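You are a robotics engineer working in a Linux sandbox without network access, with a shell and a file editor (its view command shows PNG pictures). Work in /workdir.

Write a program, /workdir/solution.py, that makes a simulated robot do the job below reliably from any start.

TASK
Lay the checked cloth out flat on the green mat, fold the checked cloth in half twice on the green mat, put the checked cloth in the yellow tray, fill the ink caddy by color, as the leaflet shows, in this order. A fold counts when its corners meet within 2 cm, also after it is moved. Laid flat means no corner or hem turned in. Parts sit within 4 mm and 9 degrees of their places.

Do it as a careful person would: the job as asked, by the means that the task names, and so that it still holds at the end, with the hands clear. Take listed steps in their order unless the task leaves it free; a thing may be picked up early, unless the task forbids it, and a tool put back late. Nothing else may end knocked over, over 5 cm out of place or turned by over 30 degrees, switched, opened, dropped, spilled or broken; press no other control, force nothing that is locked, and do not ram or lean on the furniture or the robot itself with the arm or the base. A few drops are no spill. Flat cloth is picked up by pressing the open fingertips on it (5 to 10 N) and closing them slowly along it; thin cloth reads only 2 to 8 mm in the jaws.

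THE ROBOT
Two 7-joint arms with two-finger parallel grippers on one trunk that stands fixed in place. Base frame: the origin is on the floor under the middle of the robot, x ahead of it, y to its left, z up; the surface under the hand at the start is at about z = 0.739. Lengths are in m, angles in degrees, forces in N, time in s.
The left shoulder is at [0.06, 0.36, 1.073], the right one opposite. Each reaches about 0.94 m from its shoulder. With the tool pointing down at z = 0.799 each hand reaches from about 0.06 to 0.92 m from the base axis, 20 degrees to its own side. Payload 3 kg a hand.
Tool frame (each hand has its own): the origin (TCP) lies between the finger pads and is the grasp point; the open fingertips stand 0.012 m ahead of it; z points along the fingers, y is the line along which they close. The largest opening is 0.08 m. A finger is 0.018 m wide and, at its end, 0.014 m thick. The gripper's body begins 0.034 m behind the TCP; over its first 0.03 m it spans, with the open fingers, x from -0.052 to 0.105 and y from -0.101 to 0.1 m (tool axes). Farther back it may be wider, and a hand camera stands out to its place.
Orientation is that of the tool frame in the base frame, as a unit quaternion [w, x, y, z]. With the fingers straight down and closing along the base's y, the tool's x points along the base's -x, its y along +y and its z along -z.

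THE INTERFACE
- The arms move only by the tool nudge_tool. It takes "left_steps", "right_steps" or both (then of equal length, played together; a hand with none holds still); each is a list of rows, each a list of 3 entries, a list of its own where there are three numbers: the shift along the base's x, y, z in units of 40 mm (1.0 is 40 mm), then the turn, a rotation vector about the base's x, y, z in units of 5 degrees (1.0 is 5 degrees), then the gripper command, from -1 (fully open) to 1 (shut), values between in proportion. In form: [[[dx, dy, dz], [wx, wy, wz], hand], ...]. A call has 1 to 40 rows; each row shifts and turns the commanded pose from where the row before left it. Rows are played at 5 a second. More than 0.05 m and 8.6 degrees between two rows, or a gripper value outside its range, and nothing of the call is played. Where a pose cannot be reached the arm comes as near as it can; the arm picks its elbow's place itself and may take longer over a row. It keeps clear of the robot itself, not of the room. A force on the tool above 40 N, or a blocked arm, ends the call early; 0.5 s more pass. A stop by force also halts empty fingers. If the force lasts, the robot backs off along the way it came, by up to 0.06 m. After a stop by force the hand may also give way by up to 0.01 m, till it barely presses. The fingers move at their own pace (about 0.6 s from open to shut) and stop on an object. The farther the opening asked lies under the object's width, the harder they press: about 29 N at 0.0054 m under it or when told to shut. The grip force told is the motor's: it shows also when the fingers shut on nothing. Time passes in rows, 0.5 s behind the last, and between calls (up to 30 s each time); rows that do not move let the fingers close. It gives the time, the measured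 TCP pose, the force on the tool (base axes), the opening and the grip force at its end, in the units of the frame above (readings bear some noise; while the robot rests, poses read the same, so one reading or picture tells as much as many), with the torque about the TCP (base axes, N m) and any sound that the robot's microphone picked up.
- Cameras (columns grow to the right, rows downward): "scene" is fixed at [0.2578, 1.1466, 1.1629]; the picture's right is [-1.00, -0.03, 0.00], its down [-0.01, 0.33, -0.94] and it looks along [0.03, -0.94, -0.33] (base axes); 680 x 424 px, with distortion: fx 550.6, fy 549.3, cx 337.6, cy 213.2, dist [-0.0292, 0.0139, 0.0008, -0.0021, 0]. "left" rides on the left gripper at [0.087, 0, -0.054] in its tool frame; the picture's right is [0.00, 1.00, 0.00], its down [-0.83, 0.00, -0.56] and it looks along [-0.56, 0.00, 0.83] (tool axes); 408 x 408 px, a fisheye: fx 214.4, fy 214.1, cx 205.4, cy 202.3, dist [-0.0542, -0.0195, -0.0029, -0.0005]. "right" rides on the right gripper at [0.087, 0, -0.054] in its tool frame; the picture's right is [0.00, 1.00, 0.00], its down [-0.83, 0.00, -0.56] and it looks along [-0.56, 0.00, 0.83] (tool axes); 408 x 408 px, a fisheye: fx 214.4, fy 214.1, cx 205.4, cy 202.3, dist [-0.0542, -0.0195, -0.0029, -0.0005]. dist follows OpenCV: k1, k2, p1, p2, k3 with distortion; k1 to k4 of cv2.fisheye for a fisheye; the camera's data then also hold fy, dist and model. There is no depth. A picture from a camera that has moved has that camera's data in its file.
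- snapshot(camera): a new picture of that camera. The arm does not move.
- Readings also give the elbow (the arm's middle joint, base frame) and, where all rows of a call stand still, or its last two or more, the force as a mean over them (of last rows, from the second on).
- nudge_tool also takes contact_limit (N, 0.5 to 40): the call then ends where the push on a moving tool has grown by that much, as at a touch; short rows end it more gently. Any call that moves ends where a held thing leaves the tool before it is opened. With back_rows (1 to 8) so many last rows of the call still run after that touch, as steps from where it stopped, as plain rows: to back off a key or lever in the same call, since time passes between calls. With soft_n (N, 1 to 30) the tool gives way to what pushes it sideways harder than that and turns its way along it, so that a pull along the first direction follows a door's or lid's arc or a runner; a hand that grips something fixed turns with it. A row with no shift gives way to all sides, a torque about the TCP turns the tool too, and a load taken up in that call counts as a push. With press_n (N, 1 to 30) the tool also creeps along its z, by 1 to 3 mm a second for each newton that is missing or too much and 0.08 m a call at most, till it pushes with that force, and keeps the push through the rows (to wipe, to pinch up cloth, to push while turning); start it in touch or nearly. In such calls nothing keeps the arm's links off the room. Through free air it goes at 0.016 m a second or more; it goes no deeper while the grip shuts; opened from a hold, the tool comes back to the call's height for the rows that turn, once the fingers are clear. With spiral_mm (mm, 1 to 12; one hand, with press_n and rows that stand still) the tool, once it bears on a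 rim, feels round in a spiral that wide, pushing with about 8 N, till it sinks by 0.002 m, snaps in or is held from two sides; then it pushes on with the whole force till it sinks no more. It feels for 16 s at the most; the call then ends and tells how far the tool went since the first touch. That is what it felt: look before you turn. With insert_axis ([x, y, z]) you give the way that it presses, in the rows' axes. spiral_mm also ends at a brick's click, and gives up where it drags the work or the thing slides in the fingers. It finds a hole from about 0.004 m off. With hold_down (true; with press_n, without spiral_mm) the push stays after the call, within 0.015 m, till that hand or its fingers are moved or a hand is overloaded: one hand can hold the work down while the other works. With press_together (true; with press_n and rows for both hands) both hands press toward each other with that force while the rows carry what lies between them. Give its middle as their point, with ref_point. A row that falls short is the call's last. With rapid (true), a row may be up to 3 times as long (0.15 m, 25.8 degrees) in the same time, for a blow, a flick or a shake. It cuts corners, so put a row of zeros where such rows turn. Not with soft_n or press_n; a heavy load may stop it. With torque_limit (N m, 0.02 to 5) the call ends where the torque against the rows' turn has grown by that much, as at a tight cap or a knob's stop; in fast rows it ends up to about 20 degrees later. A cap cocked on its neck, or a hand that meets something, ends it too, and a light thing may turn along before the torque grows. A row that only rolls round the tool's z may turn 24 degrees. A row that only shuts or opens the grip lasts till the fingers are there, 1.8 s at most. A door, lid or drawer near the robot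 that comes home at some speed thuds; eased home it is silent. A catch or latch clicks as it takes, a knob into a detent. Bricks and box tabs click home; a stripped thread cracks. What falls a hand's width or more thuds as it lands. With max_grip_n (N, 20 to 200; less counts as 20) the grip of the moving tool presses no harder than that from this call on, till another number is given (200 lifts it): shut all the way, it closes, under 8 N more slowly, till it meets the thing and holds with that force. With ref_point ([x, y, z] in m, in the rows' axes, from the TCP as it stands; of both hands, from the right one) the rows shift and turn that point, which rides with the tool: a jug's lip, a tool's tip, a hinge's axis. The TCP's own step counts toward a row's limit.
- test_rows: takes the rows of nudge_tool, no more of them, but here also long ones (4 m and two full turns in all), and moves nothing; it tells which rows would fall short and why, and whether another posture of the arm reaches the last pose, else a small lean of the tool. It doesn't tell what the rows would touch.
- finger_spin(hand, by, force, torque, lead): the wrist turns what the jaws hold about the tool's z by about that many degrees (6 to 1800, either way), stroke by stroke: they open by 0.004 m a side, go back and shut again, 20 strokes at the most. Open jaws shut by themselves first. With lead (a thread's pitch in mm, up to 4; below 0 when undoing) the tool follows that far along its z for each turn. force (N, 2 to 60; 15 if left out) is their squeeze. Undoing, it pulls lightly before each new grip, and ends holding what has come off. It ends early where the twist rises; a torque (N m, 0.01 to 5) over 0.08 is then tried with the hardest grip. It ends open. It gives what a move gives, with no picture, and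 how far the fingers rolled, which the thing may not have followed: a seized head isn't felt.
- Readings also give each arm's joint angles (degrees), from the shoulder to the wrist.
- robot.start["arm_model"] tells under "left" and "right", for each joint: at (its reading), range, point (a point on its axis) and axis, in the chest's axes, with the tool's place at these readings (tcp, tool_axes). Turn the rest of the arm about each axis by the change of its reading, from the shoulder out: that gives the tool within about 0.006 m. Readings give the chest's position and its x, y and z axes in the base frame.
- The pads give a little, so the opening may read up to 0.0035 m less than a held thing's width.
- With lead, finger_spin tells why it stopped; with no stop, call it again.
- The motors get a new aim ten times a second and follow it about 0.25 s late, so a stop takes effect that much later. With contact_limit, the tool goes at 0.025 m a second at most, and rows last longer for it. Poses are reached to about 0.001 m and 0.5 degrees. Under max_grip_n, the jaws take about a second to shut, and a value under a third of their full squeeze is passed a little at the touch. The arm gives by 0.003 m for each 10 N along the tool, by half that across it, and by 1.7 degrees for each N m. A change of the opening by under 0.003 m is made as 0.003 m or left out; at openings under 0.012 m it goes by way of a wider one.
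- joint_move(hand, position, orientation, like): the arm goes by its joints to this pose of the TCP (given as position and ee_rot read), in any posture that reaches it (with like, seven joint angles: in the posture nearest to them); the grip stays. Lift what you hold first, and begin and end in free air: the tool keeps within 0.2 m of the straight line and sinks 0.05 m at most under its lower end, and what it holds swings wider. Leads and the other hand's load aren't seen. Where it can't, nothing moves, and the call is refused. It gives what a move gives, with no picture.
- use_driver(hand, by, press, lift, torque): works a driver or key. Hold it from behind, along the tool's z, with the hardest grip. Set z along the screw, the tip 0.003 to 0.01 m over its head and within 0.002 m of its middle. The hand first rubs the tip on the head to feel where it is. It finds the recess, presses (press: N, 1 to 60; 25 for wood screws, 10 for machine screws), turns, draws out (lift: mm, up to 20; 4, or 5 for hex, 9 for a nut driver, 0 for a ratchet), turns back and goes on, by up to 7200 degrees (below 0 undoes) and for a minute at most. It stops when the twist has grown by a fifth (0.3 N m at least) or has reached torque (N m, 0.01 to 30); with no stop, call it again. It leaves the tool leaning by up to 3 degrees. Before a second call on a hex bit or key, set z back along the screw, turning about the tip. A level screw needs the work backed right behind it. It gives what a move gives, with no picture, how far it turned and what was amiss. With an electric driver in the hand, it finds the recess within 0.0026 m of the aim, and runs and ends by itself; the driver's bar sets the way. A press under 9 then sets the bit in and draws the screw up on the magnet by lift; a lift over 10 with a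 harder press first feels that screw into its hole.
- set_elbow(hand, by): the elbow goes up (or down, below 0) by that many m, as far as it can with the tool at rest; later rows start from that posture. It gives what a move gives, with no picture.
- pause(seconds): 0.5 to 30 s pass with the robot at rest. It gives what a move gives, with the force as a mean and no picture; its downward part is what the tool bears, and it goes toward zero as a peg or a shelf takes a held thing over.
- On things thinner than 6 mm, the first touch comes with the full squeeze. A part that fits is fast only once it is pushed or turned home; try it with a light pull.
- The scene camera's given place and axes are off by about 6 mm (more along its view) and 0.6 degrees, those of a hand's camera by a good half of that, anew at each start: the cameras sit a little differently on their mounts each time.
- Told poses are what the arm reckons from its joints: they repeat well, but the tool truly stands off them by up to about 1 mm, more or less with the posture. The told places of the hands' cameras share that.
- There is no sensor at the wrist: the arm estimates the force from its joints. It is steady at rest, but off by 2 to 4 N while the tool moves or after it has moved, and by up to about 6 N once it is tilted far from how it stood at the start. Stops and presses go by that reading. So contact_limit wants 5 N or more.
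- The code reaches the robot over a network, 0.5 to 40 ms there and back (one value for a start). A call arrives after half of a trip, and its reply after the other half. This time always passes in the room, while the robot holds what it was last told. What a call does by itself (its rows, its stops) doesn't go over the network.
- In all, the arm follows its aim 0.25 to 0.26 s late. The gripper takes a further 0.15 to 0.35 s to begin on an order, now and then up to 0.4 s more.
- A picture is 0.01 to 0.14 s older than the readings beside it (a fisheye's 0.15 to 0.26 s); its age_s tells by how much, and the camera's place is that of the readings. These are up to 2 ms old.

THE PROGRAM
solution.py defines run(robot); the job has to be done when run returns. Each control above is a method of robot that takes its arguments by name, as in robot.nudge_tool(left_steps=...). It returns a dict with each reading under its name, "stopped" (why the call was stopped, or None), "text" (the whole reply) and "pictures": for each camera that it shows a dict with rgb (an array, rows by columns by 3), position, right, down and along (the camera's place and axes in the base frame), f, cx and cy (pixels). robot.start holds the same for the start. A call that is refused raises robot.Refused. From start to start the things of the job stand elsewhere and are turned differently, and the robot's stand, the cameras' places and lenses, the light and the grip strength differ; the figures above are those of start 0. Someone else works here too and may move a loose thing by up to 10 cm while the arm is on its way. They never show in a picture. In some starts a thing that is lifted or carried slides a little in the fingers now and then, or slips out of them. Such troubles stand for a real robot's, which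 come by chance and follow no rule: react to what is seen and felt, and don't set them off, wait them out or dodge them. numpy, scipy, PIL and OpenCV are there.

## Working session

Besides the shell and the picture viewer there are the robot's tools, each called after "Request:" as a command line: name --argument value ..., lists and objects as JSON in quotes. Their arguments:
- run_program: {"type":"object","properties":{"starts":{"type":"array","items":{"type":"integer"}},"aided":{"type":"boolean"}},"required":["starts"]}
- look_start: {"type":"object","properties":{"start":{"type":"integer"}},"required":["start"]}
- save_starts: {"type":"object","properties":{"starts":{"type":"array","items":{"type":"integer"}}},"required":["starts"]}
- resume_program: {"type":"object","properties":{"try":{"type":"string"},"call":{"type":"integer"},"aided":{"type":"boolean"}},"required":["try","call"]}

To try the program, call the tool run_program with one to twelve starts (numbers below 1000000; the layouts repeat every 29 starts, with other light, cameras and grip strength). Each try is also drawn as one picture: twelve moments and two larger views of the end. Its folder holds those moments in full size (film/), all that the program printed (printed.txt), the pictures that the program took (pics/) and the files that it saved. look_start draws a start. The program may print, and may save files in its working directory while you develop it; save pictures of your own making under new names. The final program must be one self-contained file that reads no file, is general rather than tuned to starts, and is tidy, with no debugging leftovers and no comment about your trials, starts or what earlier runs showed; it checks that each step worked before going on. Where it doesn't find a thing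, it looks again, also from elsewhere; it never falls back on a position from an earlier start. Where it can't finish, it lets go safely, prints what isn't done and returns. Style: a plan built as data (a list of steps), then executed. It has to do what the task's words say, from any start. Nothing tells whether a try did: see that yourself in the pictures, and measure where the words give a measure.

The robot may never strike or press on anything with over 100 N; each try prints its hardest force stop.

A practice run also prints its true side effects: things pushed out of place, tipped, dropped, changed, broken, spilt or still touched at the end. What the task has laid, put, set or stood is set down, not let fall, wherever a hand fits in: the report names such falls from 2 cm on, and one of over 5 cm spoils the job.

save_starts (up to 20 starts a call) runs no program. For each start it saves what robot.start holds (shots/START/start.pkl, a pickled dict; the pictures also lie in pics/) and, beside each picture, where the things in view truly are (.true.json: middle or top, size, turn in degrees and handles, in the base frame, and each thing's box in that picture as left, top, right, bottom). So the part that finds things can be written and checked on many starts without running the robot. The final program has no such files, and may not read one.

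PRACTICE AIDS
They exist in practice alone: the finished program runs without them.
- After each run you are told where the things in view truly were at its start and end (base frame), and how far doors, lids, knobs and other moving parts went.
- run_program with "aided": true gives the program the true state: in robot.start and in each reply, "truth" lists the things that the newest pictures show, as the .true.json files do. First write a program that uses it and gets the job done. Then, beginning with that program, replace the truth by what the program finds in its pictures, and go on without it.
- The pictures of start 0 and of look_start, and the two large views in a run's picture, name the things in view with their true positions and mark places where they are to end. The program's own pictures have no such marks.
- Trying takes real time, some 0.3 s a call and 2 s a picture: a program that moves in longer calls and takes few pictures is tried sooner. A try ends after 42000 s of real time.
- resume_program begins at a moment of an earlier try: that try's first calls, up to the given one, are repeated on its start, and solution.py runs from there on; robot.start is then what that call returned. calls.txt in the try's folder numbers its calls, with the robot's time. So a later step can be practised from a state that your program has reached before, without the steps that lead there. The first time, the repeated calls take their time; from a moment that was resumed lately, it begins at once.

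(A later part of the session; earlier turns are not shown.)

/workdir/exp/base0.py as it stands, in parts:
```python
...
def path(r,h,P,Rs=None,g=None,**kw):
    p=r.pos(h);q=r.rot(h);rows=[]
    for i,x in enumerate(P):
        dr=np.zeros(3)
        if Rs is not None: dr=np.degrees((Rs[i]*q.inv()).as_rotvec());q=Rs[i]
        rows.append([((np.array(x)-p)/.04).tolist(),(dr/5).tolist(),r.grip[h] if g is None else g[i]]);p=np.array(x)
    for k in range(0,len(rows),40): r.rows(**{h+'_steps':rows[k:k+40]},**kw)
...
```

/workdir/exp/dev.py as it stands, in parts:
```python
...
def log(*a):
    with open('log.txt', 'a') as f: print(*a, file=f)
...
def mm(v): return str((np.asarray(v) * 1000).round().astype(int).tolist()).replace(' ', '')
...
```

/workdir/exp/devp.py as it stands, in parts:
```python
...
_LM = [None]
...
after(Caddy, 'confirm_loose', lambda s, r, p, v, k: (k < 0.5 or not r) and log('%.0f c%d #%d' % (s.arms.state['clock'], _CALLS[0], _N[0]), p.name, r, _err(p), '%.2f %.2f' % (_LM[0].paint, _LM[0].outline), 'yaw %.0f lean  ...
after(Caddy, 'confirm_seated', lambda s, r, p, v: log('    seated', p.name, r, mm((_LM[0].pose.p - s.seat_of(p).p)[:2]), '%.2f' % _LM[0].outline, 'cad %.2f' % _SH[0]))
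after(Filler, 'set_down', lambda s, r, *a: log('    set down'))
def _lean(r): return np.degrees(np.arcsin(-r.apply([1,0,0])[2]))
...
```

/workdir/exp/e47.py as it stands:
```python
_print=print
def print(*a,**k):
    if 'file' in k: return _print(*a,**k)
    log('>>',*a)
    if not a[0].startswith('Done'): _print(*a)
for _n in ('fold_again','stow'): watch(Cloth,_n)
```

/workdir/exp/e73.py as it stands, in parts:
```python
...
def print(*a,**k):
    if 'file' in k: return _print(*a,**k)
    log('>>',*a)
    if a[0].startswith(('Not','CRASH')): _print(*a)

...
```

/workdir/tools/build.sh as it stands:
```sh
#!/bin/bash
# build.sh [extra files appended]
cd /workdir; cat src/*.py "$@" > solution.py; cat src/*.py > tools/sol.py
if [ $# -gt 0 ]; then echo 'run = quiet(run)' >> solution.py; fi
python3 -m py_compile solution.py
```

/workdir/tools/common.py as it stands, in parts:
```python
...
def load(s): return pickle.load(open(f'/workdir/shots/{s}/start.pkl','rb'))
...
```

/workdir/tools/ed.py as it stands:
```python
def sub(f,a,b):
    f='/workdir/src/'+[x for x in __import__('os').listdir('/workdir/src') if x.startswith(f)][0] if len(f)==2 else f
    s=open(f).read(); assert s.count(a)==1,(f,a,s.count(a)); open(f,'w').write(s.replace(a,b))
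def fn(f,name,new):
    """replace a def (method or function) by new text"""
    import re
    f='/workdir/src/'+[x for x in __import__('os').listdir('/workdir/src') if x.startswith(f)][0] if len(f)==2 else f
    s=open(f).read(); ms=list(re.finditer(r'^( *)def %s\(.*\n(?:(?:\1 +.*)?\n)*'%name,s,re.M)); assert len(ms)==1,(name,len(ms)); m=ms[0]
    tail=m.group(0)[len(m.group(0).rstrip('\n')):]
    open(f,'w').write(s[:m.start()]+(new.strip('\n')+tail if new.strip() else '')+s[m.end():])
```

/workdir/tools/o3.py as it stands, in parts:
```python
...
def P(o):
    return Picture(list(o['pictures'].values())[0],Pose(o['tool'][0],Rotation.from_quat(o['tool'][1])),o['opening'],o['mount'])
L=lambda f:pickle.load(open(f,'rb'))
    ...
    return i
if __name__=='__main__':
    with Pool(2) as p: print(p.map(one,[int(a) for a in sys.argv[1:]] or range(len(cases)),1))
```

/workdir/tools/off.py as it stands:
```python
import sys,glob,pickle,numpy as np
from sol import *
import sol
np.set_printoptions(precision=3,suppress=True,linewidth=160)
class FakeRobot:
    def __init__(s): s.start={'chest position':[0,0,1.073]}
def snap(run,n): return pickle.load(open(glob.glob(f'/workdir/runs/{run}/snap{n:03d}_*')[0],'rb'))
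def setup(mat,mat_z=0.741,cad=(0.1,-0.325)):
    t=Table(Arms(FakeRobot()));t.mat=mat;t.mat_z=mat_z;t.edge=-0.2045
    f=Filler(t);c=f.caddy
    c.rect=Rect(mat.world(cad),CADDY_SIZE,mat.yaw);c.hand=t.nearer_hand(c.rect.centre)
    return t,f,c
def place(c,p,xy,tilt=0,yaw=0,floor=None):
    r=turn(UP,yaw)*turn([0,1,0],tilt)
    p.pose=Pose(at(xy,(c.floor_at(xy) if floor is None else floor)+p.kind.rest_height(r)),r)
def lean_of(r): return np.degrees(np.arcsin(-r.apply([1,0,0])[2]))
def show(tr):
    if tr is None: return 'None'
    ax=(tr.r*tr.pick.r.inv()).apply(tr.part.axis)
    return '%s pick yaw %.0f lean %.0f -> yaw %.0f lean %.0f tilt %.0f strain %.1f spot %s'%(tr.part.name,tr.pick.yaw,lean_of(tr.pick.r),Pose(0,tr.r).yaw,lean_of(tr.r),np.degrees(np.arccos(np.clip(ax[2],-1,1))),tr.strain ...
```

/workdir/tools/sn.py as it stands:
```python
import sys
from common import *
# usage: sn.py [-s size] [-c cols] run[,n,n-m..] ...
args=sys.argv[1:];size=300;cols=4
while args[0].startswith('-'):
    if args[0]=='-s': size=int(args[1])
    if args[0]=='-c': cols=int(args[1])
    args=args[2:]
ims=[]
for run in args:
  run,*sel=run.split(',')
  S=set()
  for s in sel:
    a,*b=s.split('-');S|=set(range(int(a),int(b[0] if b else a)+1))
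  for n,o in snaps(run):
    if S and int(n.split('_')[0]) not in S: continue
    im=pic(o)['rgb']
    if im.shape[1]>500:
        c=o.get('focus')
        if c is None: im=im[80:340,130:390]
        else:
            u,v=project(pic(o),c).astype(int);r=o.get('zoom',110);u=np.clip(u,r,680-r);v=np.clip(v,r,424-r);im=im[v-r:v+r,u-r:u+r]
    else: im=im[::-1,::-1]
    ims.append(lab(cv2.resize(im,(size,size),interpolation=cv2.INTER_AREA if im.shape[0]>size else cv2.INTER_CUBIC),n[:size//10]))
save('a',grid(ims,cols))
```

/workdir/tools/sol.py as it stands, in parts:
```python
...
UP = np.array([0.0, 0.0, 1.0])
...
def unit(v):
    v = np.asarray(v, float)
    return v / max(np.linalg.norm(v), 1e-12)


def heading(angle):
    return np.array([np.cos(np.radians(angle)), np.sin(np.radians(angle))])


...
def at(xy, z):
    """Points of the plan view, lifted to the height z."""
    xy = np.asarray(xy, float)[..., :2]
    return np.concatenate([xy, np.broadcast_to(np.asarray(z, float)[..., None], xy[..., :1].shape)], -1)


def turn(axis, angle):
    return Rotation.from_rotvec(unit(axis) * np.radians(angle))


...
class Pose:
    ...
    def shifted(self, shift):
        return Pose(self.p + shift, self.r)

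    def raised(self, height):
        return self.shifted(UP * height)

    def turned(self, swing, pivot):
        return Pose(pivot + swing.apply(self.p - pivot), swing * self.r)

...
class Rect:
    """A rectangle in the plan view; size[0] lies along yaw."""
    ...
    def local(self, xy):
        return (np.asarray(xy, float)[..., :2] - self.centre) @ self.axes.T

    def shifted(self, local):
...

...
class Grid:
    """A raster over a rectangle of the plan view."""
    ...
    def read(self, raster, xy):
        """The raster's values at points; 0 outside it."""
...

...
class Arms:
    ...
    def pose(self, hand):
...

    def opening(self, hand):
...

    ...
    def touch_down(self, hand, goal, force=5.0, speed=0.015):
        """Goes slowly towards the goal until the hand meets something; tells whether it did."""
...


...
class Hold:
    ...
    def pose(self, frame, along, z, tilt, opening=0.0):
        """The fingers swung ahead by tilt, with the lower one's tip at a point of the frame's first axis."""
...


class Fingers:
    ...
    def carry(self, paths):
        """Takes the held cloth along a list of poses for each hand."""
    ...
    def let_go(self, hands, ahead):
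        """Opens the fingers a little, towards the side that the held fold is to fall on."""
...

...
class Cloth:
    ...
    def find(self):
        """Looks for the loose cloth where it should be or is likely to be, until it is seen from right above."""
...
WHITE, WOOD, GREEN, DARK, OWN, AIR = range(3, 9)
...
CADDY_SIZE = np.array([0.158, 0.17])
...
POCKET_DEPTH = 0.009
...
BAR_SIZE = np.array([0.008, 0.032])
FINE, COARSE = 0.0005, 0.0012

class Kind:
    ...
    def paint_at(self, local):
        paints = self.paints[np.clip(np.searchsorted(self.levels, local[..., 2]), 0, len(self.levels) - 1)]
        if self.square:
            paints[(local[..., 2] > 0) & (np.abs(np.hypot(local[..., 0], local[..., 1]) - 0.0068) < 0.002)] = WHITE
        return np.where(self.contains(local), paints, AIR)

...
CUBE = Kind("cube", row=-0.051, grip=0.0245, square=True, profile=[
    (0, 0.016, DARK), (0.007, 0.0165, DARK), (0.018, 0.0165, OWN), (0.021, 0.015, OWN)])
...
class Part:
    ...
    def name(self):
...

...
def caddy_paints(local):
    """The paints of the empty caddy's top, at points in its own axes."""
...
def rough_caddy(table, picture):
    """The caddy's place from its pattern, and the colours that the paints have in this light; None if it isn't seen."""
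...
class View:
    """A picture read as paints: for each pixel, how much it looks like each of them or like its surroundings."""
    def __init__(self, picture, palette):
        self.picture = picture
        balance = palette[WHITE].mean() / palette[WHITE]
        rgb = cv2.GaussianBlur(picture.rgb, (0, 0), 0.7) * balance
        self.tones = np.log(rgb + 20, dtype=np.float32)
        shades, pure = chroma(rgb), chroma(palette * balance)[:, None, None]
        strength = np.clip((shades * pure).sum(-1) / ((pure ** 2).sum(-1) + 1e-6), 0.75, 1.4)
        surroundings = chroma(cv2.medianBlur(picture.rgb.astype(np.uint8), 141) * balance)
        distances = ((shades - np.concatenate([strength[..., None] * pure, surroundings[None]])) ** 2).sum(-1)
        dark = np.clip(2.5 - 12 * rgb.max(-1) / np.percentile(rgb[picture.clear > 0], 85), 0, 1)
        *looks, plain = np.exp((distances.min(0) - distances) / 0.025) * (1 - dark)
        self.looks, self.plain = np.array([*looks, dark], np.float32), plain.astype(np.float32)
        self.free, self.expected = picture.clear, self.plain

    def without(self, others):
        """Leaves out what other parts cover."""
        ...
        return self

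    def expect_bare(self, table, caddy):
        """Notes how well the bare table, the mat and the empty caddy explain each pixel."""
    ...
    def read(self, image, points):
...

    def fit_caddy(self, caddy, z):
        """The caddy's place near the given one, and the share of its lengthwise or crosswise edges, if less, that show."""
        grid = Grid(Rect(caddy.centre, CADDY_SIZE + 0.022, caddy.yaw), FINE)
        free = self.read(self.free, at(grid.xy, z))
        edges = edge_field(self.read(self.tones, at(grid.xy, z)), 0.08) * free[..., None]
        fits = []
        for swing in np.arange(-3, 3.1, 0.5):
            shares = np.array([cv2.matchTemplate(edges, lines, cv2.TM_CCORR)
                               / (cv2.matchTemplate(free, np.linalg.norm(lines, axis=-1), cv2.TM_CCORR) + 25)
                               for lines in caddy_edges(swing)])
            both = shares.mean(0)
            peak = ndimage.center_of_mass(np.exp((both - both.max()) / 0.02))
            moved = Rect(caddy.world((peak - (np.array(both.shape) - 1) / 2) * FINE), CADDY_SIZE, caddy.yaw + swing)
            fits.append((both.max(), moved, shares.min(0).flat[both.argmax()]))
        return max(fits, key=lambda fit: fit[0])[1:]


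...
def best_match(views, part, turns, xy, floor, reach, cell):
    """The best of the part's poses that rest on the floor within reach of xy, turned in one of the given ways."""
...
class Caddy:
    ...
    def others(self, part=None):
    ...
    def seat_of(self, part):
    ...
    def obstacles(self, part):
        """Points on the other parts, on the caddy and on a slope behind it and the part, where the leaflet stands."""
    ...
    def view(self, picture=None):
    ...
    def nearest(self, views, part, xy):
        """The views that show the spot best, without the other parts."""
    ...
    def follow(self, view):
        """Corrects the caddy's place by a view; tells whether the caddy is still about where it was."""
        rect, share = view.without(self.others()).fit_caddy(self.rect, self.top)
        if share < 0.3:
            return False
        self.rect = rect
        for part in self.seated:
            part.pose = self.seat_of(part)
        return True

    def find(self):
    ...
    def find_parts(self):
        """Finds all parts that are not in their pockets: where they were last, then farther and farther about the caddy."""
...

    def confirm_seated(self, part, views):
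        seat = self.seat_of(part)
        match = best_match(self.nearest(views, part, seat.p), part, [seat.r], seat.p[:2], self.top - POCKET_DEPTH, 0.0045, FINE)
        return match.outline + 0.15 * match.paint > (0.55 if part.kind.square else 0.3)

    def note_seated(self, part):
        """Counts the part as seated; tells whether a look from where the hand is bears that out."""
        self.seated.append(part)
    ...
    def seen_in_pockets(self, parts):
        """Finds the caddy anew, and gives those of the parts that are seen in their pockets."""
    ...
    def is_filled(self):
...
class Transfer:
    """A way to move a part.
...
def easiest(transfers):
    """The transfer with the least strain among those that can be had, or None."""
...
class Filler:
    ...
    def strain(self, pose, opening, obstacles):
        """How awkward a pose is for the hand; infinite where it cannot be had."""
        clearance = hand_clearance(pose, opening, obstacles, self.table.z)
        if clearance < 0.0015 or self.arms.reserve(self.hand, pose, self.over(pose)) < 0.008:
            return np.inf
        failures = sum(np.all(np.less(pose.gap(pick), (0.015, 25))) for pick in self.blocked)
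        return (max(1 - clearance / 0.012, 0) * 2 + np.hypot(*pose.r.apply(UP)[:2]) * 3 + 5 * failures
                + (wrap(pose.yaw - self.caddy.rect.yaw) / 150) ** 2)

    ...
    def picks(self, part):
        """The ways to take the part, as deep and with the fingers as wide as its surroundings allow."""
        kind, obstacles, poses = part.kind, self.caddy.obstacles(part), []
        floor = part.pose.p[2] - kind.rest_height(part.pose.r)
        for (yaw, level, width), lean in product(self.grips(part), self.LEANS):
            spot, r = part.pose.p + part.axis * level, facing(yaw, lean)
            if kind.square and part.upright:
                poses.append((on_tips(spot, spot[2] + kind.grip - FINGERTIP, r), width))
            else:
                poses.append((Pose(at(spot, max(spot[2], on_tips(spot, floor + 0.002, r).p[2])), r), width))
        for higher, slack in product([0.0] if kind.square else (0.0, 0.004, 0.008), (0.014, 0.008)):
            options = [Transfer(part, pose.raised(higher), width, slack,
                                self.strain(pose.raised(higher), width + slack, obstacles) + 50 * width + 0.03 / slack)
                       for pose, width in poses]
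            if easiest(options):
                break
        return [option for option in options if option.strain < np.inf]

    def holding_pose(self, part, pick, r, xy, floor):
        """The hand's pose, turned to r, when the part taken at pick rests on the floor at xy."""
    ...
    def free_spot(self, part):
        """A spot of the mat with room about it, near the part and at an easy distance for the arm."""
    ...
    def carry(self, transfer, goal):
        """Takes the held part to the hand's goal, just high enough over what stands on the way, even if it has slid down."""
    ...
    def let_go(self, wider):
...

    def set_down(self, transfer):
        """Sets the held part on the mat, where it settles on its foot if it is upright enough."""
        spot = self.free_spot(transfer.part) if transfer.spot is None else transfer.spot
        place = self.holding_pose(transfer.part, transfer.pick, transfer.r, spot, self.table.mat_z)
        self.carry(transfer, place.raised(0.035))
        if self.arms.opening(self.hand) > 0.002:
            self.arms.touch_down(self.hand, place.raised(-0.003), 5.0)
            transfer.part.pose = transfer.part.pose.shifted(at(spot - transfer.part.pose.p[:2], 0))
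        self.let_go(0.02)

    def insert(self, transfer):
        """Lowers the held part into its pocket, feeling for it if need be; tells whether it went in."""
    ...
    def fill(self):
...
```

```bash
cd /workdir; grep -c DROP runs/125_*/log.txt | tr '\n' ' '; for s in 243 246; do echo "== $s"; grep -v "seated.*True\|caddy \[\|set down" runs/125_start$s/log.txt | sed -n '5,$p' | sed -E 's/\[-?[0-2],-?[0-2],-?[0-2]\] ?//g' | cut -c1-150 | grep "Trouble\|cube\|!!\|DROP" | tail -32; done; grep "40 N\|force on the tool r\|exceed" runs/125_start245/log.txt | cut -c1-200
```

```text
runs/125_start229/log.txt:4 runs/125_start231/log.txt:3 runs/125_start239/log.txt:4 runs/125_start243/log.txt:4 runs/125_start244/log.txt:4 runs/125_start245/log.txt:4 runs/125_start246/log.txt:4 runs/125_start248/log.txt:3 == 243
DROP c238 #87 yellow refill 0.76 [61,10,34] 90
>> Trouble: the yellow refill is not in the fingers as it should be
   !! 760.0 lift.move.glide stopped in row 5 (right hand): the held thing left the tool; the commanded pose is now the measured one
DROP c530 #197 blue dauber 1.00 [-167,43,27] 0
>> Trouble: the blue dauber is not in the fingers as it should be
   !! 826.7 fill.move.insert the right tool went since the first touch: [0.0047, 0.0039, -0.0013]
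   !! 882.7 fill.move.insert the right tool went since the first touch: [0.0012, -0.0011, -0.009] | stopped in row 3 (right hand): it sank 
   !! 906.2 fill.move.insert the right tool went since the first touch: [0.0001, -0.0015, -0.0083] | stopped in row 3 (right hand): it sank
912 c635 #230 pink cube True 0.84 0.76 yaw -19 lean 0
    seated pink cube False [0,0] 0.54 cad 0.49
948 c666 #240 blue cube True 0.79 0.73 yaw 41 lean 0
   !! 968.4 fill.move.insert the right tool went since the first touch: [-0.0007, -0.0032, -0.008] | stopped in row 3 (right hand): it sank
974 c681 #243 yellow cube True 0.81 0.74 yaw 45 lean 0
   !! 986.5 insert.touch_down.glide stopped in row 2 (right hand): the held thing left the tool; the commanded pose is now the measured one
>> Trouble: the yellow cube is not in the fingers as it should be
1007 c712 #252 yellow cube False [-176,-124,-13] -0.71 0.00 yaw 0 lean -12
  T pink cube w33 s14 yaw 90 lean -49 -> 35 -50 strain 10.6 [-70,-120]
1060 c756 #273 pink cube True 0.02 0.61 yaw 90 lean -50
  T yellow cube w33 s8 yaw 0 lean 0 -> -11 0 strain 7.2 [-90,40]
1094 c783 #281 yellow cube True 0.02 0.70 yaw 0 lean -0
1132 c811 #289 pink cube True [-5,-3,11] 0.72 0.58 yaw 30 lean -0
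>> Trouble: the pink cube is not in the fingers as it should be
1167 c843 #300 pink cube True [-5,-3,11] 0.72 0.60 yaw 34 lean 0
>> Trouble: the pink cube is not in the fingers as it should be
1201 c874 #311 pink cube True [-5,-3,11] 0.72 0.59 yaw 34 lean 0
>> Trouble: the pink cube is not in the fingers as it should be
1235 c905 #322 pink cube True [-5,-4,11] 0.67 0.56 yaw 34 lean -0
>> Trouble: the pink cube is not in the fingers as it should be
1269 c936 #333 pink cube True [-5,-3,11] 0.66 0.57 yaw 34 lean -0
>> Trouble: the pink cube is not in the fingers as it should be
1303 c968 #344 pink cube True [-5,-3,11] 0.73 0.60 yaw 34 lean -0
>> Trouble: the pink cube is not in the fingers as it should be
== 246
>> Trouble: the yellow refill is not in the fingers as it should be
DROP c175 #60 yellow refill 0.69 [-50,171,14] 90
>> Trouble: the yellow refill is not in the fingers as it should be
DROP c265 #93 yellow refill 0.61 [2,102,12] 90
>> Trouble: the yellow refill is not in the fingers as it should be
DROP c426 #152 pink dauber 0.82 [-74,51,33] 78
>> Trouble: the pink dauber is not in the fingers as it should be
DROP c564 #204 blue dauber 0.65 [-92,-22,14] 95
>> Trouble: the blue dauber is not in the fingers as it should be
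>> Trouble: the fingers met something beside the blue dauber
>> Trouble: the fingers met something beside the blue dauber
   !! 814.0 travel.move.glide heard: thud | stopped in row 8 (right hand): the held thing left the tool; the commanded pose is now the measu
972 c791 #284 yellow cube True 0.67 0.65 yaw 9 lean 0
   !! 1004.5 fill.move.insert the right tool went since the first touch: [0.0065, 0.0003, -0.0001]
1038 c830 #295 yellow cube True [2,-1,-3] 0.85 0.72 yaw 7 lean -0
   !! 1057.9 fill.move.insert the right tool went since the first touch: [0.0031, -0.001, -0.009] | stopped in row 3 (right hand): it sank a
1064 c845 #298 blue cube True tilt 0/4 0.83 0.82 yaw -58 lean 0
   !! 1084.0 fill.move.insert the right tool went since the first touch: [0.0007, -0.0005, -0.0074] | stopped in row 3 (right hand): it sank
>> Trouble: the caddy is not to be seen
>> Trouble: the caddy is not to be seen
>> Trouble: the caddy is not to be seen
>> Trouble: the caddy is not to be seen
>> Trouble: the caddy is not to be seen
>> Trouble: the caddy is not to be seen
   !! 713.7 take.touch_down.glide stopped in row 15 (right hand): the force on the tool passed its limit at 40 N (the readings are from after th
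```

```bash
cd /workdir && grep "caddy \[\|mount" runs/125_start246/log.txt | awk '{printf "%s %s %s %s | ", $1,$4,$5,$6}' | cut -c1-900; echo; tail -22 runs/125_start246/log.txt | head -12 | cut -c1-100; cd tools; cat > o7.py <<'EOF'
from o3 import *
run='125_start246'
o0=L(sorted(glob.glob('/workdir/runs/%s/snap*fill.find.pkl'%run))[0])
for n in range(299,306):
    g=glob.glob(f'/workdir/runs/{run}/snap{n}*')[0];o=L(g);cen,size,yaw,z=o['table']
    t,f,c=setup(Rect(cen,size,yaw),z);c.palette=rough_caddy(t,P(o0))[1]
    r=rough_caddy(t,P(o));T={x['name']:x for x in o['truth']}
    if 'oak ink caddy' not in T: continue
    tr=Rect(np.array(T['oak ink caddy']['centre'][:2]),CADDY_SIZE,T['oak ink caddy']['yaw']+90)
    c.rect=tr
    for p in c.parts:
        if p.name!='pink cube': p.pose=c.seat_of(p)
    v=View(P(o),c.palette).without(c.others())
    a=v.fit_caddy(tr,c.top)
    print(g[-32:],r and (tr.local(r[0].centre),r[0].yaw-tr.yaw,'%.2f'%v.fit_caddy(r[0],c.top)[1]),'true',tr.local(a[0].centre),a[0].yaw-tr.yaw,'%.2f'%a[1])
EOF
python3 o7.py; python3 sn.py -s 400 -c 3 125_start246,300 125_start246,301 125_start243,232
```

```text
48 [93,-327] 0.38  | mount 0.6 3.5 -5.2 | 77 [93,-327] 0.39  | 186 [93,-327] 0.37  | 193 [94,-327] 0.38  | 239 [93,-326] 0.37  | 246 [93,-326] 0.37  | 296 [93,-327] 0.37  | 344 [93,-327] 0.37  | 350 [93,-326] 0.39  | 426 [93,-325] 0.38  | 475 [93,-328] 0.38  | 541 [93,-326] 0.36  | 548 [93,-326] 0.37  | 612 [93,-327] 0.36  | 648 [93,-326] 0.38  | 710 [93,-326] 0.39  | 716 [94,-327] 0.39  | 744 [94,-326] 0.39  | 751 [93,-326] 0.38  | 778 [93,-326] 0.38  | 784 [93,-326] 0.39  | 822 [93,-327] 0.38  | 865 [93,-326] 0.36  | 912 [94,-327] 0.38  | 1022 [99,-327] 0.33  | 

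    set down
1022 c814 caddy [99,-327] 0.33
    seated blue refill True [2,0] 0.63 cad 0.33
    seated pink refill True [3,2] 0.50 cad 0.33
    seated yellow refill True [3,1] 0.59 cad 0.33
    seated pink dauber True [2,2] 0.57 cad 0.33
    seated blue dauber True [1,1] 0.66 cad 0.33
    seated yellow dauber True [2,2] 0.62 cad 0.33
1035 c828 #294 parts [-1,0,-1] [0,0,-3] [-1,-1,-2] tilt 0/4
1038 c830 #295 yellow cube True [2,-1,-3] 0.85 0.72 yaw 7 lean -0
   !! 1057.9 fill.move.insert the right tool went since the first touch: [0.0031, -0.001, -0.009] | 
    seated yellow cube True [2,-1] 0.69 cad 0.35
art246/snap299_r_insert.view.pkl None true [-0.    -0.001] 0.0 0.22
6/snap300_r_note_seated.view.pkl None true [-0.001 -0.   ] 0.0 0.20
ap301_r_seen_in_pockets.find.pkl (array([-0.001, -0.002]), np.float64(1.9021358866931184), '0.27') true [-0.001 -0.   ] 0.0 0.27
ap302_r_seen_in_pockets.find.pkl (array([-0.001, -0.002]), np.float64(1.9021358866931184), '0.27') true [-0.001 -0.001] 0.0 0.27
ap303_r_seen_in_pockets.find.pkl (array([ 0.   , -0.004]), np.float64(1.9021358866931184), '0.28') true [-0.    -0.001] 0.0 0.28
ap304_r_seen_in_pockets.find.pkl (array([0.001, 0.004]), np.float64(1.9021358866931184), '0.30') true [-0.001  0.   ] 0.0 0.30
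ap305_r_seen_in_pockets.find.pkl None true [-0.001  0.   ] 0.0 0.15
```

View /workdir/v/a.png

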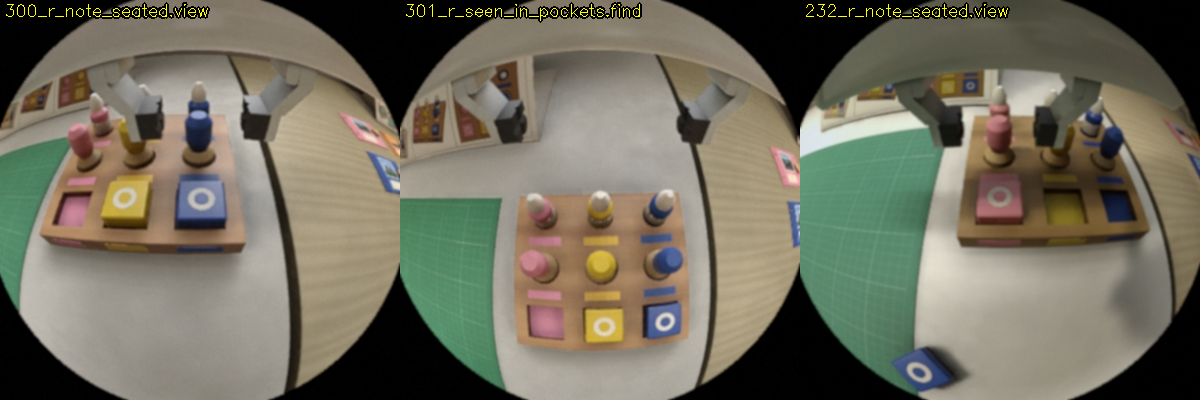

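```bash
cd /workdir/tools; cat > o8.py <<'EOF'
from o3 import *
import os
runs={}
for d in sorted(glob.glob('/workdir/runs/1[12]*_start*')):
    if len(glob.glob(d+'/snap*note_seated.view.pkl'))>=7: runs[d.split('start')[1]]=d
def tp(c,T):
    for p in c.parts:
        q=T.get(p.name.replace('refill','ink refill').replace('cube','ink cube'))
        p.pose=Pose(np.array(q['centre']),turn(UP,q['yaw']+(90 if q['tilt']>30 else 0))*turn([0,1,0],q['tilt'])) if q else None
def go(d):
    rng=np.random.default_rng(1)
    o0=L(sorted(glob.glob(d+'/snap*fill.find.pkl'))[0]);cen,size,yaw,z=o0['table']
    t,f,c=setup(Rect(cen,size,yaw),z);r0,c.palette=rough_caddy(t,P(o0))
    pal=np.log(c.palette*c.palette[WHITE].mean()/c.palette[WHITE]+20)
    con=np.linalg.norm(pal[[0,1,2,3]]-pal[WOOD],axis=1).mean()
    s0=View(P(o0),c.palette).fit_caddy(r0,c.top)[1]
    good,bad=[],[]
    for g in sorted(glob.glob(d+'/snap*note_seated.view.pkl'))[::-3]+sorted(glob.glob(d+'/snap*insert.view.pkl'))[::-3]:
        o=L(g);T={x['name']:x for x in o['truth']}
        if 'oak ink caddy' not in T: continue
        tr=Rect(np.array(T['oak ink caddy']['centre'][:2]),CADDY_SIZE,T['oak ink caddy']['yaw']+90);tp(c,T)
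        v=View(P(o),c.palette).without(c.others());good.append(v.fit_caddy(tr,c.top)[1])
        for k in range(3):
            bad.append(v.fit_caddy(Rect(tr.centre+heading(rng.uniform(0,360))*rng.uniform(0.02,0.1),tr.size,tr.yaw+rng.uniform(-4,4)),c.top)[1])
    return d.split('/')[-1],con,s0,min(good),sorted(bad)[-2:]
if __name__=='__main__':
    with Pool(2) as p: R=p.map(go,list(runs.values()),1)
    print(len(R))
    for r in sorted(R,key=lambda r:r[3])[:12]+sorted(R,key=lambda r:r[3])[-4:]: print('%s con %.2f first %.2f min %.2f'%r[:4],np.array(r[4]).round(2))
    print('worst false',np.sort([r[4][1] for r in R]).round(2)[-20:])
EOF
OMP_NUM_THREADS=1 timeout 570 python3 o8.py
```

```text
48
125_start246 con 0.51 first 0.38 min 0.21 [0.16 0.25]
121_start228 con 0.59 first 0.49 min 0.27 [0.19 0.33]
125_start248 con 0.74 first 0.47 min 0.28 [0.19 0.19]
123_start230 con 0.54 first 0.40 min 0.29 [0.1  0.22]
117_start26 con 0.65 first 0.50 min 0.29 [0.23 0.26]
119_start204 con 0.62 first 0.54 min 0.30 [0.22 0.27]
125_start244 con 0.54 first 0.42 min 0.30 [0.1 0.1]
125_start229 con 0.57 first 0.47 min 0.30 [0.15 0.24]
122_start224 con 0.56 first 0.49 min 0.31 [0.13 0.24]
119_start206 con 0.50 first 0.47 min 0.35 [0.1  0.16]
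117_start16 con 0.63 first 0.43 min 0.35 [0.14 0.28]
121_start221 con 0.55 first 0.51 min 0.38 [0.07 0.15]
121_start208 con 0.75 first 0.57 min 0.55 [0.13 0.25]
119_start215 con 0.57 first 0.52 min 0.55 [0.29 0.3 ]
119_start214 con 0.62 first 0.55 min 0.56 [0.13 0.34]
119_start216 con 0.61 first 0.54 min 0.56 [0.12 0.17]
worst false [0.24 0.24 0.24 0.24 0.25 0.25 0.25 0.25 0.26 0.26 0.26 0.26 0.27 0.28 0.3  0.3  0.31 0.33 0.34 0.35]
```

```bash
cd /workdir && python3 - <<'EOF'
import sys
sys.path.insert(0,'tools')
from ed import *
sub('70','''    def fit_caddy(self, caddy, z):''','''    def likeness(self, caddy, z):
        """How well the wood and the paints that show at this place of the caddy agree with its pattern; 1 at best."""
        xy = Grid(Rect(caddy.centre, CADDY_SIZE + 0.02, caddy.yaw), 0.002).xy
        free, paints = self.read(self.free, at(xy, z)) > 0.5, caddy_paints(caddy.local(xy))
        seen = np.array([self.read(self.looks[paint], at(xy, z))[free] for paint in range(GREEN)])
        pattern = np.array([paints[free] == paint for paint in range(GREEN)], float)
        seen, pattern = (unit(np.ravel(one - one.sum(1, keepdims=True) / (free.sum() + 1))) for one in (seen, pattern))
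        return seen @ pattern

    def fit_caddy(self, caddy, z):''')
s=open('tools/o8.py').read()
s=s.replace("good.append(v.fit_caddy(tr,c.top)[1])","good.append(v.likeness(v.fit_caddy(tr,c.top)[0],c.top))")
s=s.replace("bad.append(v.fit_caddy(","bad.append(v.likeness(v.fit_caddy(").replace("rng.uniform(-4,4)),c.top)[1])","rng.uniform(-4,4)),c.top)[0],c.top))")
s=s.replace("[:12]+sorted(R,key=lambda r:r[3])[-4:]","[:6]+sorted(R,key=lambda r:r[3])[-1:]").replace("[-20:]","[-10:]")
open('tools/o8.py','w').write(s)
EOF
tools/build.sh; cd tools; OMP_NUM_THREADS=1 timeout 570 python3 o8.py; cd ..; echo cubes; cat runs/1[12]*/log.txt | grep "seated .* cube" | awk '{print $4, $6}' | sort | uniq -c | awk '$3<0.66 {printf "%s:%s x%s, ", $2,$3,$1}'; echo; cat runs/1[12]*/log.txt | grep -c "seated .* cube"
```

```text
48
119_start213 con 0.66 first 0.49 min 0.62 [0.33 0.51]
119_start204 con 0.62 first 0.54 min 0.63 [0.36 0.56]
119_start203 con 0.62 first 0.49 min 0.63 [0.59 0.69]
121_start223 con 0.50 first 0.40 min 0.64 [0.41 0.63]
121_start208 con 0.75 first 0.57 min 0.65 [0.51 0.62]
122_start224 con 0.56 first 0.49 min 0.66 [0.33 0.46]
119_start211 con 0.64 first 0.51 min 0.91 [0.49 0.59]
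worst false [0.65 0.66 0.66 0.66 0.66 0.67 0.67 0.68 0.69 0.7 ]
cubes
False:0.52 x2, False:0.54 x2, False:0.55 x1, True:0.55 x2, True:0.56 x1, True:0.57 x5, True:0.58 x3, True:0.59 x7, True:0.60 x4, True:0.61 x6, True:0.62 x6, True:0.63 x8, True:0.64 x10, True:0.65 x6, 
404
```

```bash
cd /workdir/tools; cat > o9.py <<'EOF'
from o8 import *
def ring(v,p):
    A=heading(np.arange(0,360,15)).T
    top=p+UP*CUBE.height/2
    pts=np.array([top+at(A*r,0) for r in (0.0015,0.0068,0.012)])
    t=v.read(v.tones,pts).min(-1);fr=v.read(v.free,pts)
    if fr.mean()<0.7: return np.nan
    m=(t*fr).sum(1)/fr.sum(1)
    return m[1]-m[2]
def go(d):
    o0=L(sorted(glob.glob(d+'/snap*fill.find.pkl'))[0]);cen,size,yaw,z=o0['table']
    t,f,c=setup(Rect(cen,size,yaw),z);r0,c.palette=rough_caddy(t,P(o0))
    F=sorted(glob.glob(d+'/snap*is_filled.seen_in_pockets.pkl')+glob.glob(d+'/snap*.is_filled.pkl'))
    sets=[[sorted(glob.glob(d+'/snap*find_parts.pkl'))[0]],F[-2:]]+[[g] for g in sorted(glob.glob(d+'/snap*note_seated.view.pkl'))]
    out=[]
    for k,S in enumerate(sets):
        os_=[L(g) for g in S];T={x['name']:x for o in os_ for x in o['truth']}
        if 'oak ink caddy' not in T: continue
        c.rect=Rect(np.array(T['oak ink caddy']['centre'][:2]),CADDY_SIZE,T['oak ink caddy']['yaw']+90);tp(c,T)
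        vs=[View(P(o),c.palette).expect_bare(t,c.rect) for o in os_]
        c.rect=vs[0].without(c.others()).fit_caddy(c.rect,c.top)[0]
        for p in c.parts:
            seat=c.seat_of(p)
            if k>1 and np.linalg.norm(os_[0]['tool'][0][:2]-seat.p[:2])>0.015: continue
            isin=p.pose is not None and np.linalg.norm(p.pose.p-seat.p)<0.005 and p.tilt<5
            if not isin and any(np.linalg.norm((q.pose.p-seat.p)[:2])<0.04 for q in c.others()): continue
            m=best_match(c.nearest(vs,p,seat.p),p,[seat.r],seat.p[:2],c.top-POCKET_DEPTH,0.0045,FINE)
            out.append((p.kind.name,p.colour,isin,min(k,2),m.outline,m.paint,np.nanmean([ring(v,m.pose.p) for v in vs]) if p.kind.square else 0,d[-12:]))
    return out
if __name__=='__main__':
    import warnings;warnings.simplefilter('ignore')
    with Pool(2) as p: R=sum(p.map(go,list(runs.values()),1),[])
    pickle.dump(R,open('/tmp/o9.pkl','wb'))
    for kn in ('refill','dauber','cube'):
      for col in range(3):
        A=np.array([r[4:7] for r in R if r[0]==kn and r[1]==col and r[2]]);B=np.array([r[4:7] for r in R if r[0]==kn and r[1]==col and not r[2]])
        s=lambda X:np.sort(X[:,0]+0.15*X[:,1])
        print(kn,col,len(A),len(B),'score',s(A)[:3].round(2),s(B)[-3:].round(2),'outl',np.sort(A[:,0])[:2].round(2),np.sort(B[:,0])[-2:].round(2),*(('ring',np.sort(A[:,2])[:3].round(2),np.sort(B[:,2][np.isfinite(B[:,2])])[-3:].round(2),np.isnan(A[:,2]).sum()) if kn=='cube' else ()))
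EOF
OMP_NUM_THREADS=1 timeout 570 python3 o9.py
```

```text
refill 0 65 48 score [0.42 0.42 0.43] [0.05 0.06 0.06] outl [0.35 0.37] [0.14 0.15]
refill 1 65 48 score [0.45 0.47 0.49] [0.08 0.08 0.08] outl [0.47 0.47] [0.15 0.15]
refill 2 64 48 score [0.53 0.54 0.56] [0.12 0.13 0.17] outl [0.52 0.52] [0.22 0.24]
dauber 0 64 48 score [0.37 0.49 0.5 ] [0.16 0.16 0.16] outl [0.38 0.47] [0.25 0.25]
dauber 1 64 48 score [0.54 0.55 0.56] [0.19 0.2  0.2 ] outl [0.5  0.52] [0.26 0.26]
dauber 2 64 48 score [0.55 0.58 0.59] [0.26 0.27 0.28] outl [0.55 0.57] [0.36 0.37]
cube 0 61 50 score [0.49 0.55 0.55] [0.49 0.49 0.49] outl [0.49 0.54] [0.5 0.5] ring [0.07 0.1  0.15] [0.23 0.25 0.26] 0
cube 1 60 50 score [0.49 0.49 0.52] [0.55 0.55 0.58] outl [0.52 0.52] [0.56 0.58] ring [0.15 0.21 0.33] [0.12 0.13 0.16] 0
cube 2 62 49 score [0.49 0.58 0.63] [0.54 0.54 0.55] outl [0.5  0.57] [0.56 0.57] ring [0.05 0.23 0.36] [0.09 0.1  0.11] 0
```

```bash
cd /workdir && python3 - <<'EOF'
import sys
sys.path.insert(0,'tools')
from ed import *
sub('70','''    def likeness(self, caddy, z):''','''    def ring_contrast(self, top):
        """How much paler than its inside and outside the ring on a cube's lid shows, at the best place near that point."""
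        middles = Grid(Rect(top[:2], np.full(2, 0.011), 0.0), 0.001).xy.reshape(-1, 1, 2)
        around, paleness = heading(np.arange(0, 360, 15)).T, self.tones.min(-1)
        inside, ring, outside = (self.read(paleness, at(middles + around * RING_RADIUS * k, top[2])) for k in (0.2, 1, 1.8))
        return np.median(ring - np.maximum(inside, outside), 1).max()

    def likeness(self, caddy, z):''')
sub('70','FINE, COARSE =','RING_RADIUS = 0.0068\nFINE, COARSE =')
sub('70','- 0.0068) < 0.002','- RING_RADIUS) < 0.002')
sub('80','''        if share < 0.3:
            return False
        self.rect = rect''','''        if share < 0.15 or view.likeness(rect, self.top) < 0.48:
            return False
        self.rect = rect''')
s=open('tools/o9.py').read().replace("np.nanmean([ring(v,m.pose.p) for v in vs])","max(v.ring_contrast(seat.p+UP*CUBE.height/2) for v in vs)").replace("for p in c.parts:\n","for p in c.parts[6:]:\n").replace("('refill','dauber','cube')","('cube',)")
open('tools/o9.py','w').write(s)
EOF
tools/build.sh; cd tools; OMP_NUM_THREADS=1 timeout 570 python3 o9.py | sed 's/score.*ring/ring/'
```

```text
cube 0 61 50 ring [0.07 0.11 0.15] [0.   0.01 0.01] 0
cube 1 60 50 ring [0.15 0.22 0.35] [0.02 0.02 0.05] 0
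cube 2 62 49 ring [0.02 0.22 0.35] [0.   0.   0.02] 0
```

```bash
cd /workdir && python3 -c "
import pickle
R=pickle.load(open('/tmp/o9.pkl','rb'))
for r in sorted(R,key=lambda r:r[6]):
    if r[2] and r[6]<0.23 or not r[2] and r[6]>0.03: print(r[1:4],'%.2f %.2f %.2f'%r[4:7],r[7])
"
```

```text
(2, np.True_, 2) 0.50 -0.12 0.02 /117_start18
(1, np.False_, 0) 0.54 -0.02 0.05 124_start242
(0, np.True_, 2) 0.62 -0.03 0.07 121_start219
(0, np.True_, 2) 0.49 0.03 0.11 123_start230
(0, np.True_, 2) 0.59 0.09 0.15 125_start239
(1, np.True_, 2) 0.54 -0.09 0.15 123_start230
(0, np.True_, 2) 0.59 0.06 0.16 119_start215
(0, np.True_, 2) 0.55 0.05 0.16 119_start205
(0, np.True_, 2) 0.60 0.07 0.16 122_start234
(0, np.True_, 2) 0.60 0.04 0.18 125_start248
(0, np.True_, 2) 0.58 0.05 0.18 122_start224
(0, np.True_, 2) 0.65 0.06 0.20 119_start217
(0, np.True_, 2) 0.60 0.09 0.20 125_start231
(0, np.True_, 2) 0.57 0.05 0.20 125_start229
(0, np.True_, 2) 0.58 0.06 0.20 121_start228
(0, np.True_, 2) 0.64 0.07 0.20 121_start225
(0, np.True_, 2) 0.59 0.06 0.21 /117_start16
(0, np.True_, 2) 0.65 0.08 0.21 /117_start25
(2, np.True_, 2) 0.57 0.04 0.22 119_start203
(1, np.True_, 2) 0.52 -0.20 0.22 119_start203
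(0, np.True_, 2) 0.58 0.06 0.22 119_start216
(0, np.True_, 2) 0.59 0.05 0.23 119_start212
```

```bash
cd /workdir && python3 - <<'EOF'
import sys
sys.path.insert(0,'tools')
from ed import *
fn('80','confirm_seated','''    def confirm_seated(self, part, views):
        seat = self.seat_of(part)
        if part.kind.square:
            return max(view.ring_contrast(seat.raised(part.kind.height / 2).p) for view in views) > 0.08
        match = best_match(self.nearest(views, part, seat.p), part, [seat.r], seat.p[:2], self.top - POCKET_DEPTH, 0.0045, FINE)
        return match.outline + 0.15 * match.paint > 0.32
''')
sub('80','''        for higher, slack in product([0.0] if kind.square else (0.0, 0.004, 0.008), (0.014, 0.008)):
            options = [Transfer(part, pose.raised(higher), width, slack,
                                self.strain(pose.raised(higher), width + slack, obstacles) + 50 * width + 0.03 / slack)
                       for pose, width in poses]
            if easiest(options):
                break
''','''        for rank, (higher, slack) in enumerate(product([0.0] if kind.square else (0.0, 0.004, 0.008), (0.014, 0.008))):
            for pose, width in poses:
                strain = self.strain(pose.raised(higher), width + slack, obstacles) + rank + 2 * (width > kind.width)
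                options.append(Transfer(part, pose.raised(higher), width, slack, strain))
            if min(option.strain for option in options) < rank + 4:
                break
''')
sub('80','kind, obstacles, poses = part.kind, self.caddy.obstacles(part), []','kind, obstacles, poses, options = part.kind, self.caddy.obstacles(part), [], []')
sub('80','''        return (max(1 - clearance / 0.012, 0) * 2 + np.hypot(*pose.r.apply(UP)[:2]) * 3 + 5 * failures''','''        slant = np.hypot(*pose.r.apply(UP)[:2])
        return (2 * max(1 - clearance / 0.012, 0) + 3 * slant + 10 * max(slant - 0.4, 0) + 5 * failures''')
fn('80','set_down','''    def set_down(self, transfer):
        """Sets the held part on the mat, where it settles on its foot if it is upright enough."""
        part = transfer.part
        spot = self.free_spot(part) if transfer.spot is None else transfer.spot
        place = self.holding_pose(part, transfer.pick, transfer.r, spot, self.table.mat_z)
        self.carry(transfer, place.raised(0.035))
        if self.arms.opening(self.hand) > 0.002:
            self.arms.touch_down(self.hand, place.raised(-0.003), 5.0)
            part.pose = part.pose.turned(place.r * transfer.pick.r.inv(), transfer.pick.p).shifted(place.p - transfer.pick.p)
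        self.let_go(0.02)
''')
s=open('exp/devp.py').read()
s=s.replace("mm((_LM[0].pose.p - s.seat_of(p).p)[:2]), '%.2f' % _LM[0].outline,","'%.2f' % (max(w.ring_contrast(s.seat_of(p).raised(0.0105).p) for w in v) if p.kind.square else _LM[0].outline),")
open('exp/devp.py','w').write(s)
EOF
grep -B8 "met something" runs/125_start246/log.txt | grep -v seated | cut -c1-130 | head -14;  grep -B3 -A2 "passed its limit" runs/125_start245/log.txt | cut -c1-130; grep "passed its limit" runs/125_start245/moves.txt | cut -c1-260
```

```text
730 c595 #217 blue dauber False [-22,-42,12] tilt 0/95 -0.88 0.08 yaw 7 lean -12
730 c595 #217 parts [-1,-1,-1] [1,-1,0] tilt 92/95 [-1,0,-1] [-1,-1,-1] [-2,0,-2] tilt 0/4
  T blue dauber w52 s8 yaw 12 lean -6 -> -53 0 strain 79.6 [-70,-80]
736 c597 #218 blue dauber True [1,0,0] tilt 92/95 0.72 0.73 yaw 11 lean -7
>> Trouble: the fingers met something beside the blue dauber
--
751 c610 caddy [93,-326] 0.38
765 c628 #230 parts [-1,-1,-1] [0,-1,0] tilt 92/95 [-1,-1,-1] [-2,-1,-1] [-2,-1,-2] tilt 0/4
  T blue dauber w52 s14 yaw 12 lean 0 -> -53 0 strain 82.7 [-70,-80]
770 c630 #231 blue dauber True [1,-1,0] tilt 92/95 0.73 0.70 yaw 12 lean 0
>> Trouble: the fingers met something beside the blue dauber
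698 c561 #200 parts [0,0,0] [0,-1,-5] tilt 118/135 [0,0,-1] [0,-1,-1] [1,0,-1]
  T blue dauber w22 s14 yaw -12 lean -6 -> 32 -35 strain 76.4 [-90,-100]
709 c563 #201 blue dauber True [2,0,-3] tilt 128/135 0.48 0.64 yaw -12 lean -6
   !! 713.7 take.touch_down.glide stopped in row 15 (right hand): the force on the tool passed its limit at 40 N (the readings are
    set down
728 c574 caddy [97,-323] 0.46
713.7 821 move.take.touch_down.glide {'contact_limit': 7.0} ('right', 15, array([ 0.5592, -0.3685,  0.7627]), array([ 0.5593, -0.3688,  0.7662]), '0.3', 0.0356, 0.1, [0.4, 1.1, 1.5], [-22.6, 30.4, 19.1, 130.0, -18.7, 29.7, 19.7]) ['stopped in row 15 (right han
```

```bash
cd /workdir && python3 - <<'EOF'
import sys
sys.path.insert(0,'tools')
from ed import *
sub('70','np.array([*looks, dark], np.float32)','np.array([*looks, dark], np.float16)')
EOF
cat exp/e54.py; sed -n '/def watch/,$p' exp/devc.py | head -30; tools/build.sh exp/dev.py exp/devc.py exp/devp.py exp/e47.py; cat tools/fs.sh; for s in 238 259 250 251 253 254 255 256 257 258; do echo -n "$s:$((s%29)) "; done
```

```text
_mp=make_plan
def make_plan(r):
    p=_mp(r)
    for s in p[1:5]: s.attempts=2
    return p
#!/bin/bash
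cd /workdir; for d in runs/$1*; do echo "${d#runs/}: $(grep -E "pat HALF|fold_again|stow|>> (Tr|Not)" $d/log.txt | grep -v '!!' | head -${2:-8} | sed -E 's/^[0-9]+ c[0-9]+ #[0-9]+ //; s/ALL4 //; s/ 0\.[0-9]+$//;s/pat HALF/H/;s/fold_again/Q/;s/stow/T/;s/ x[0-9-]+//;s/\],\[/ /g;s/\[\[/(/;s/\]\]/)/' | cut -c1-70 | paste -sd'|')"; done
238:6 259:27 250:18 251:19 253:21 254:22 255:23 256:24 257:25 258:26 
```

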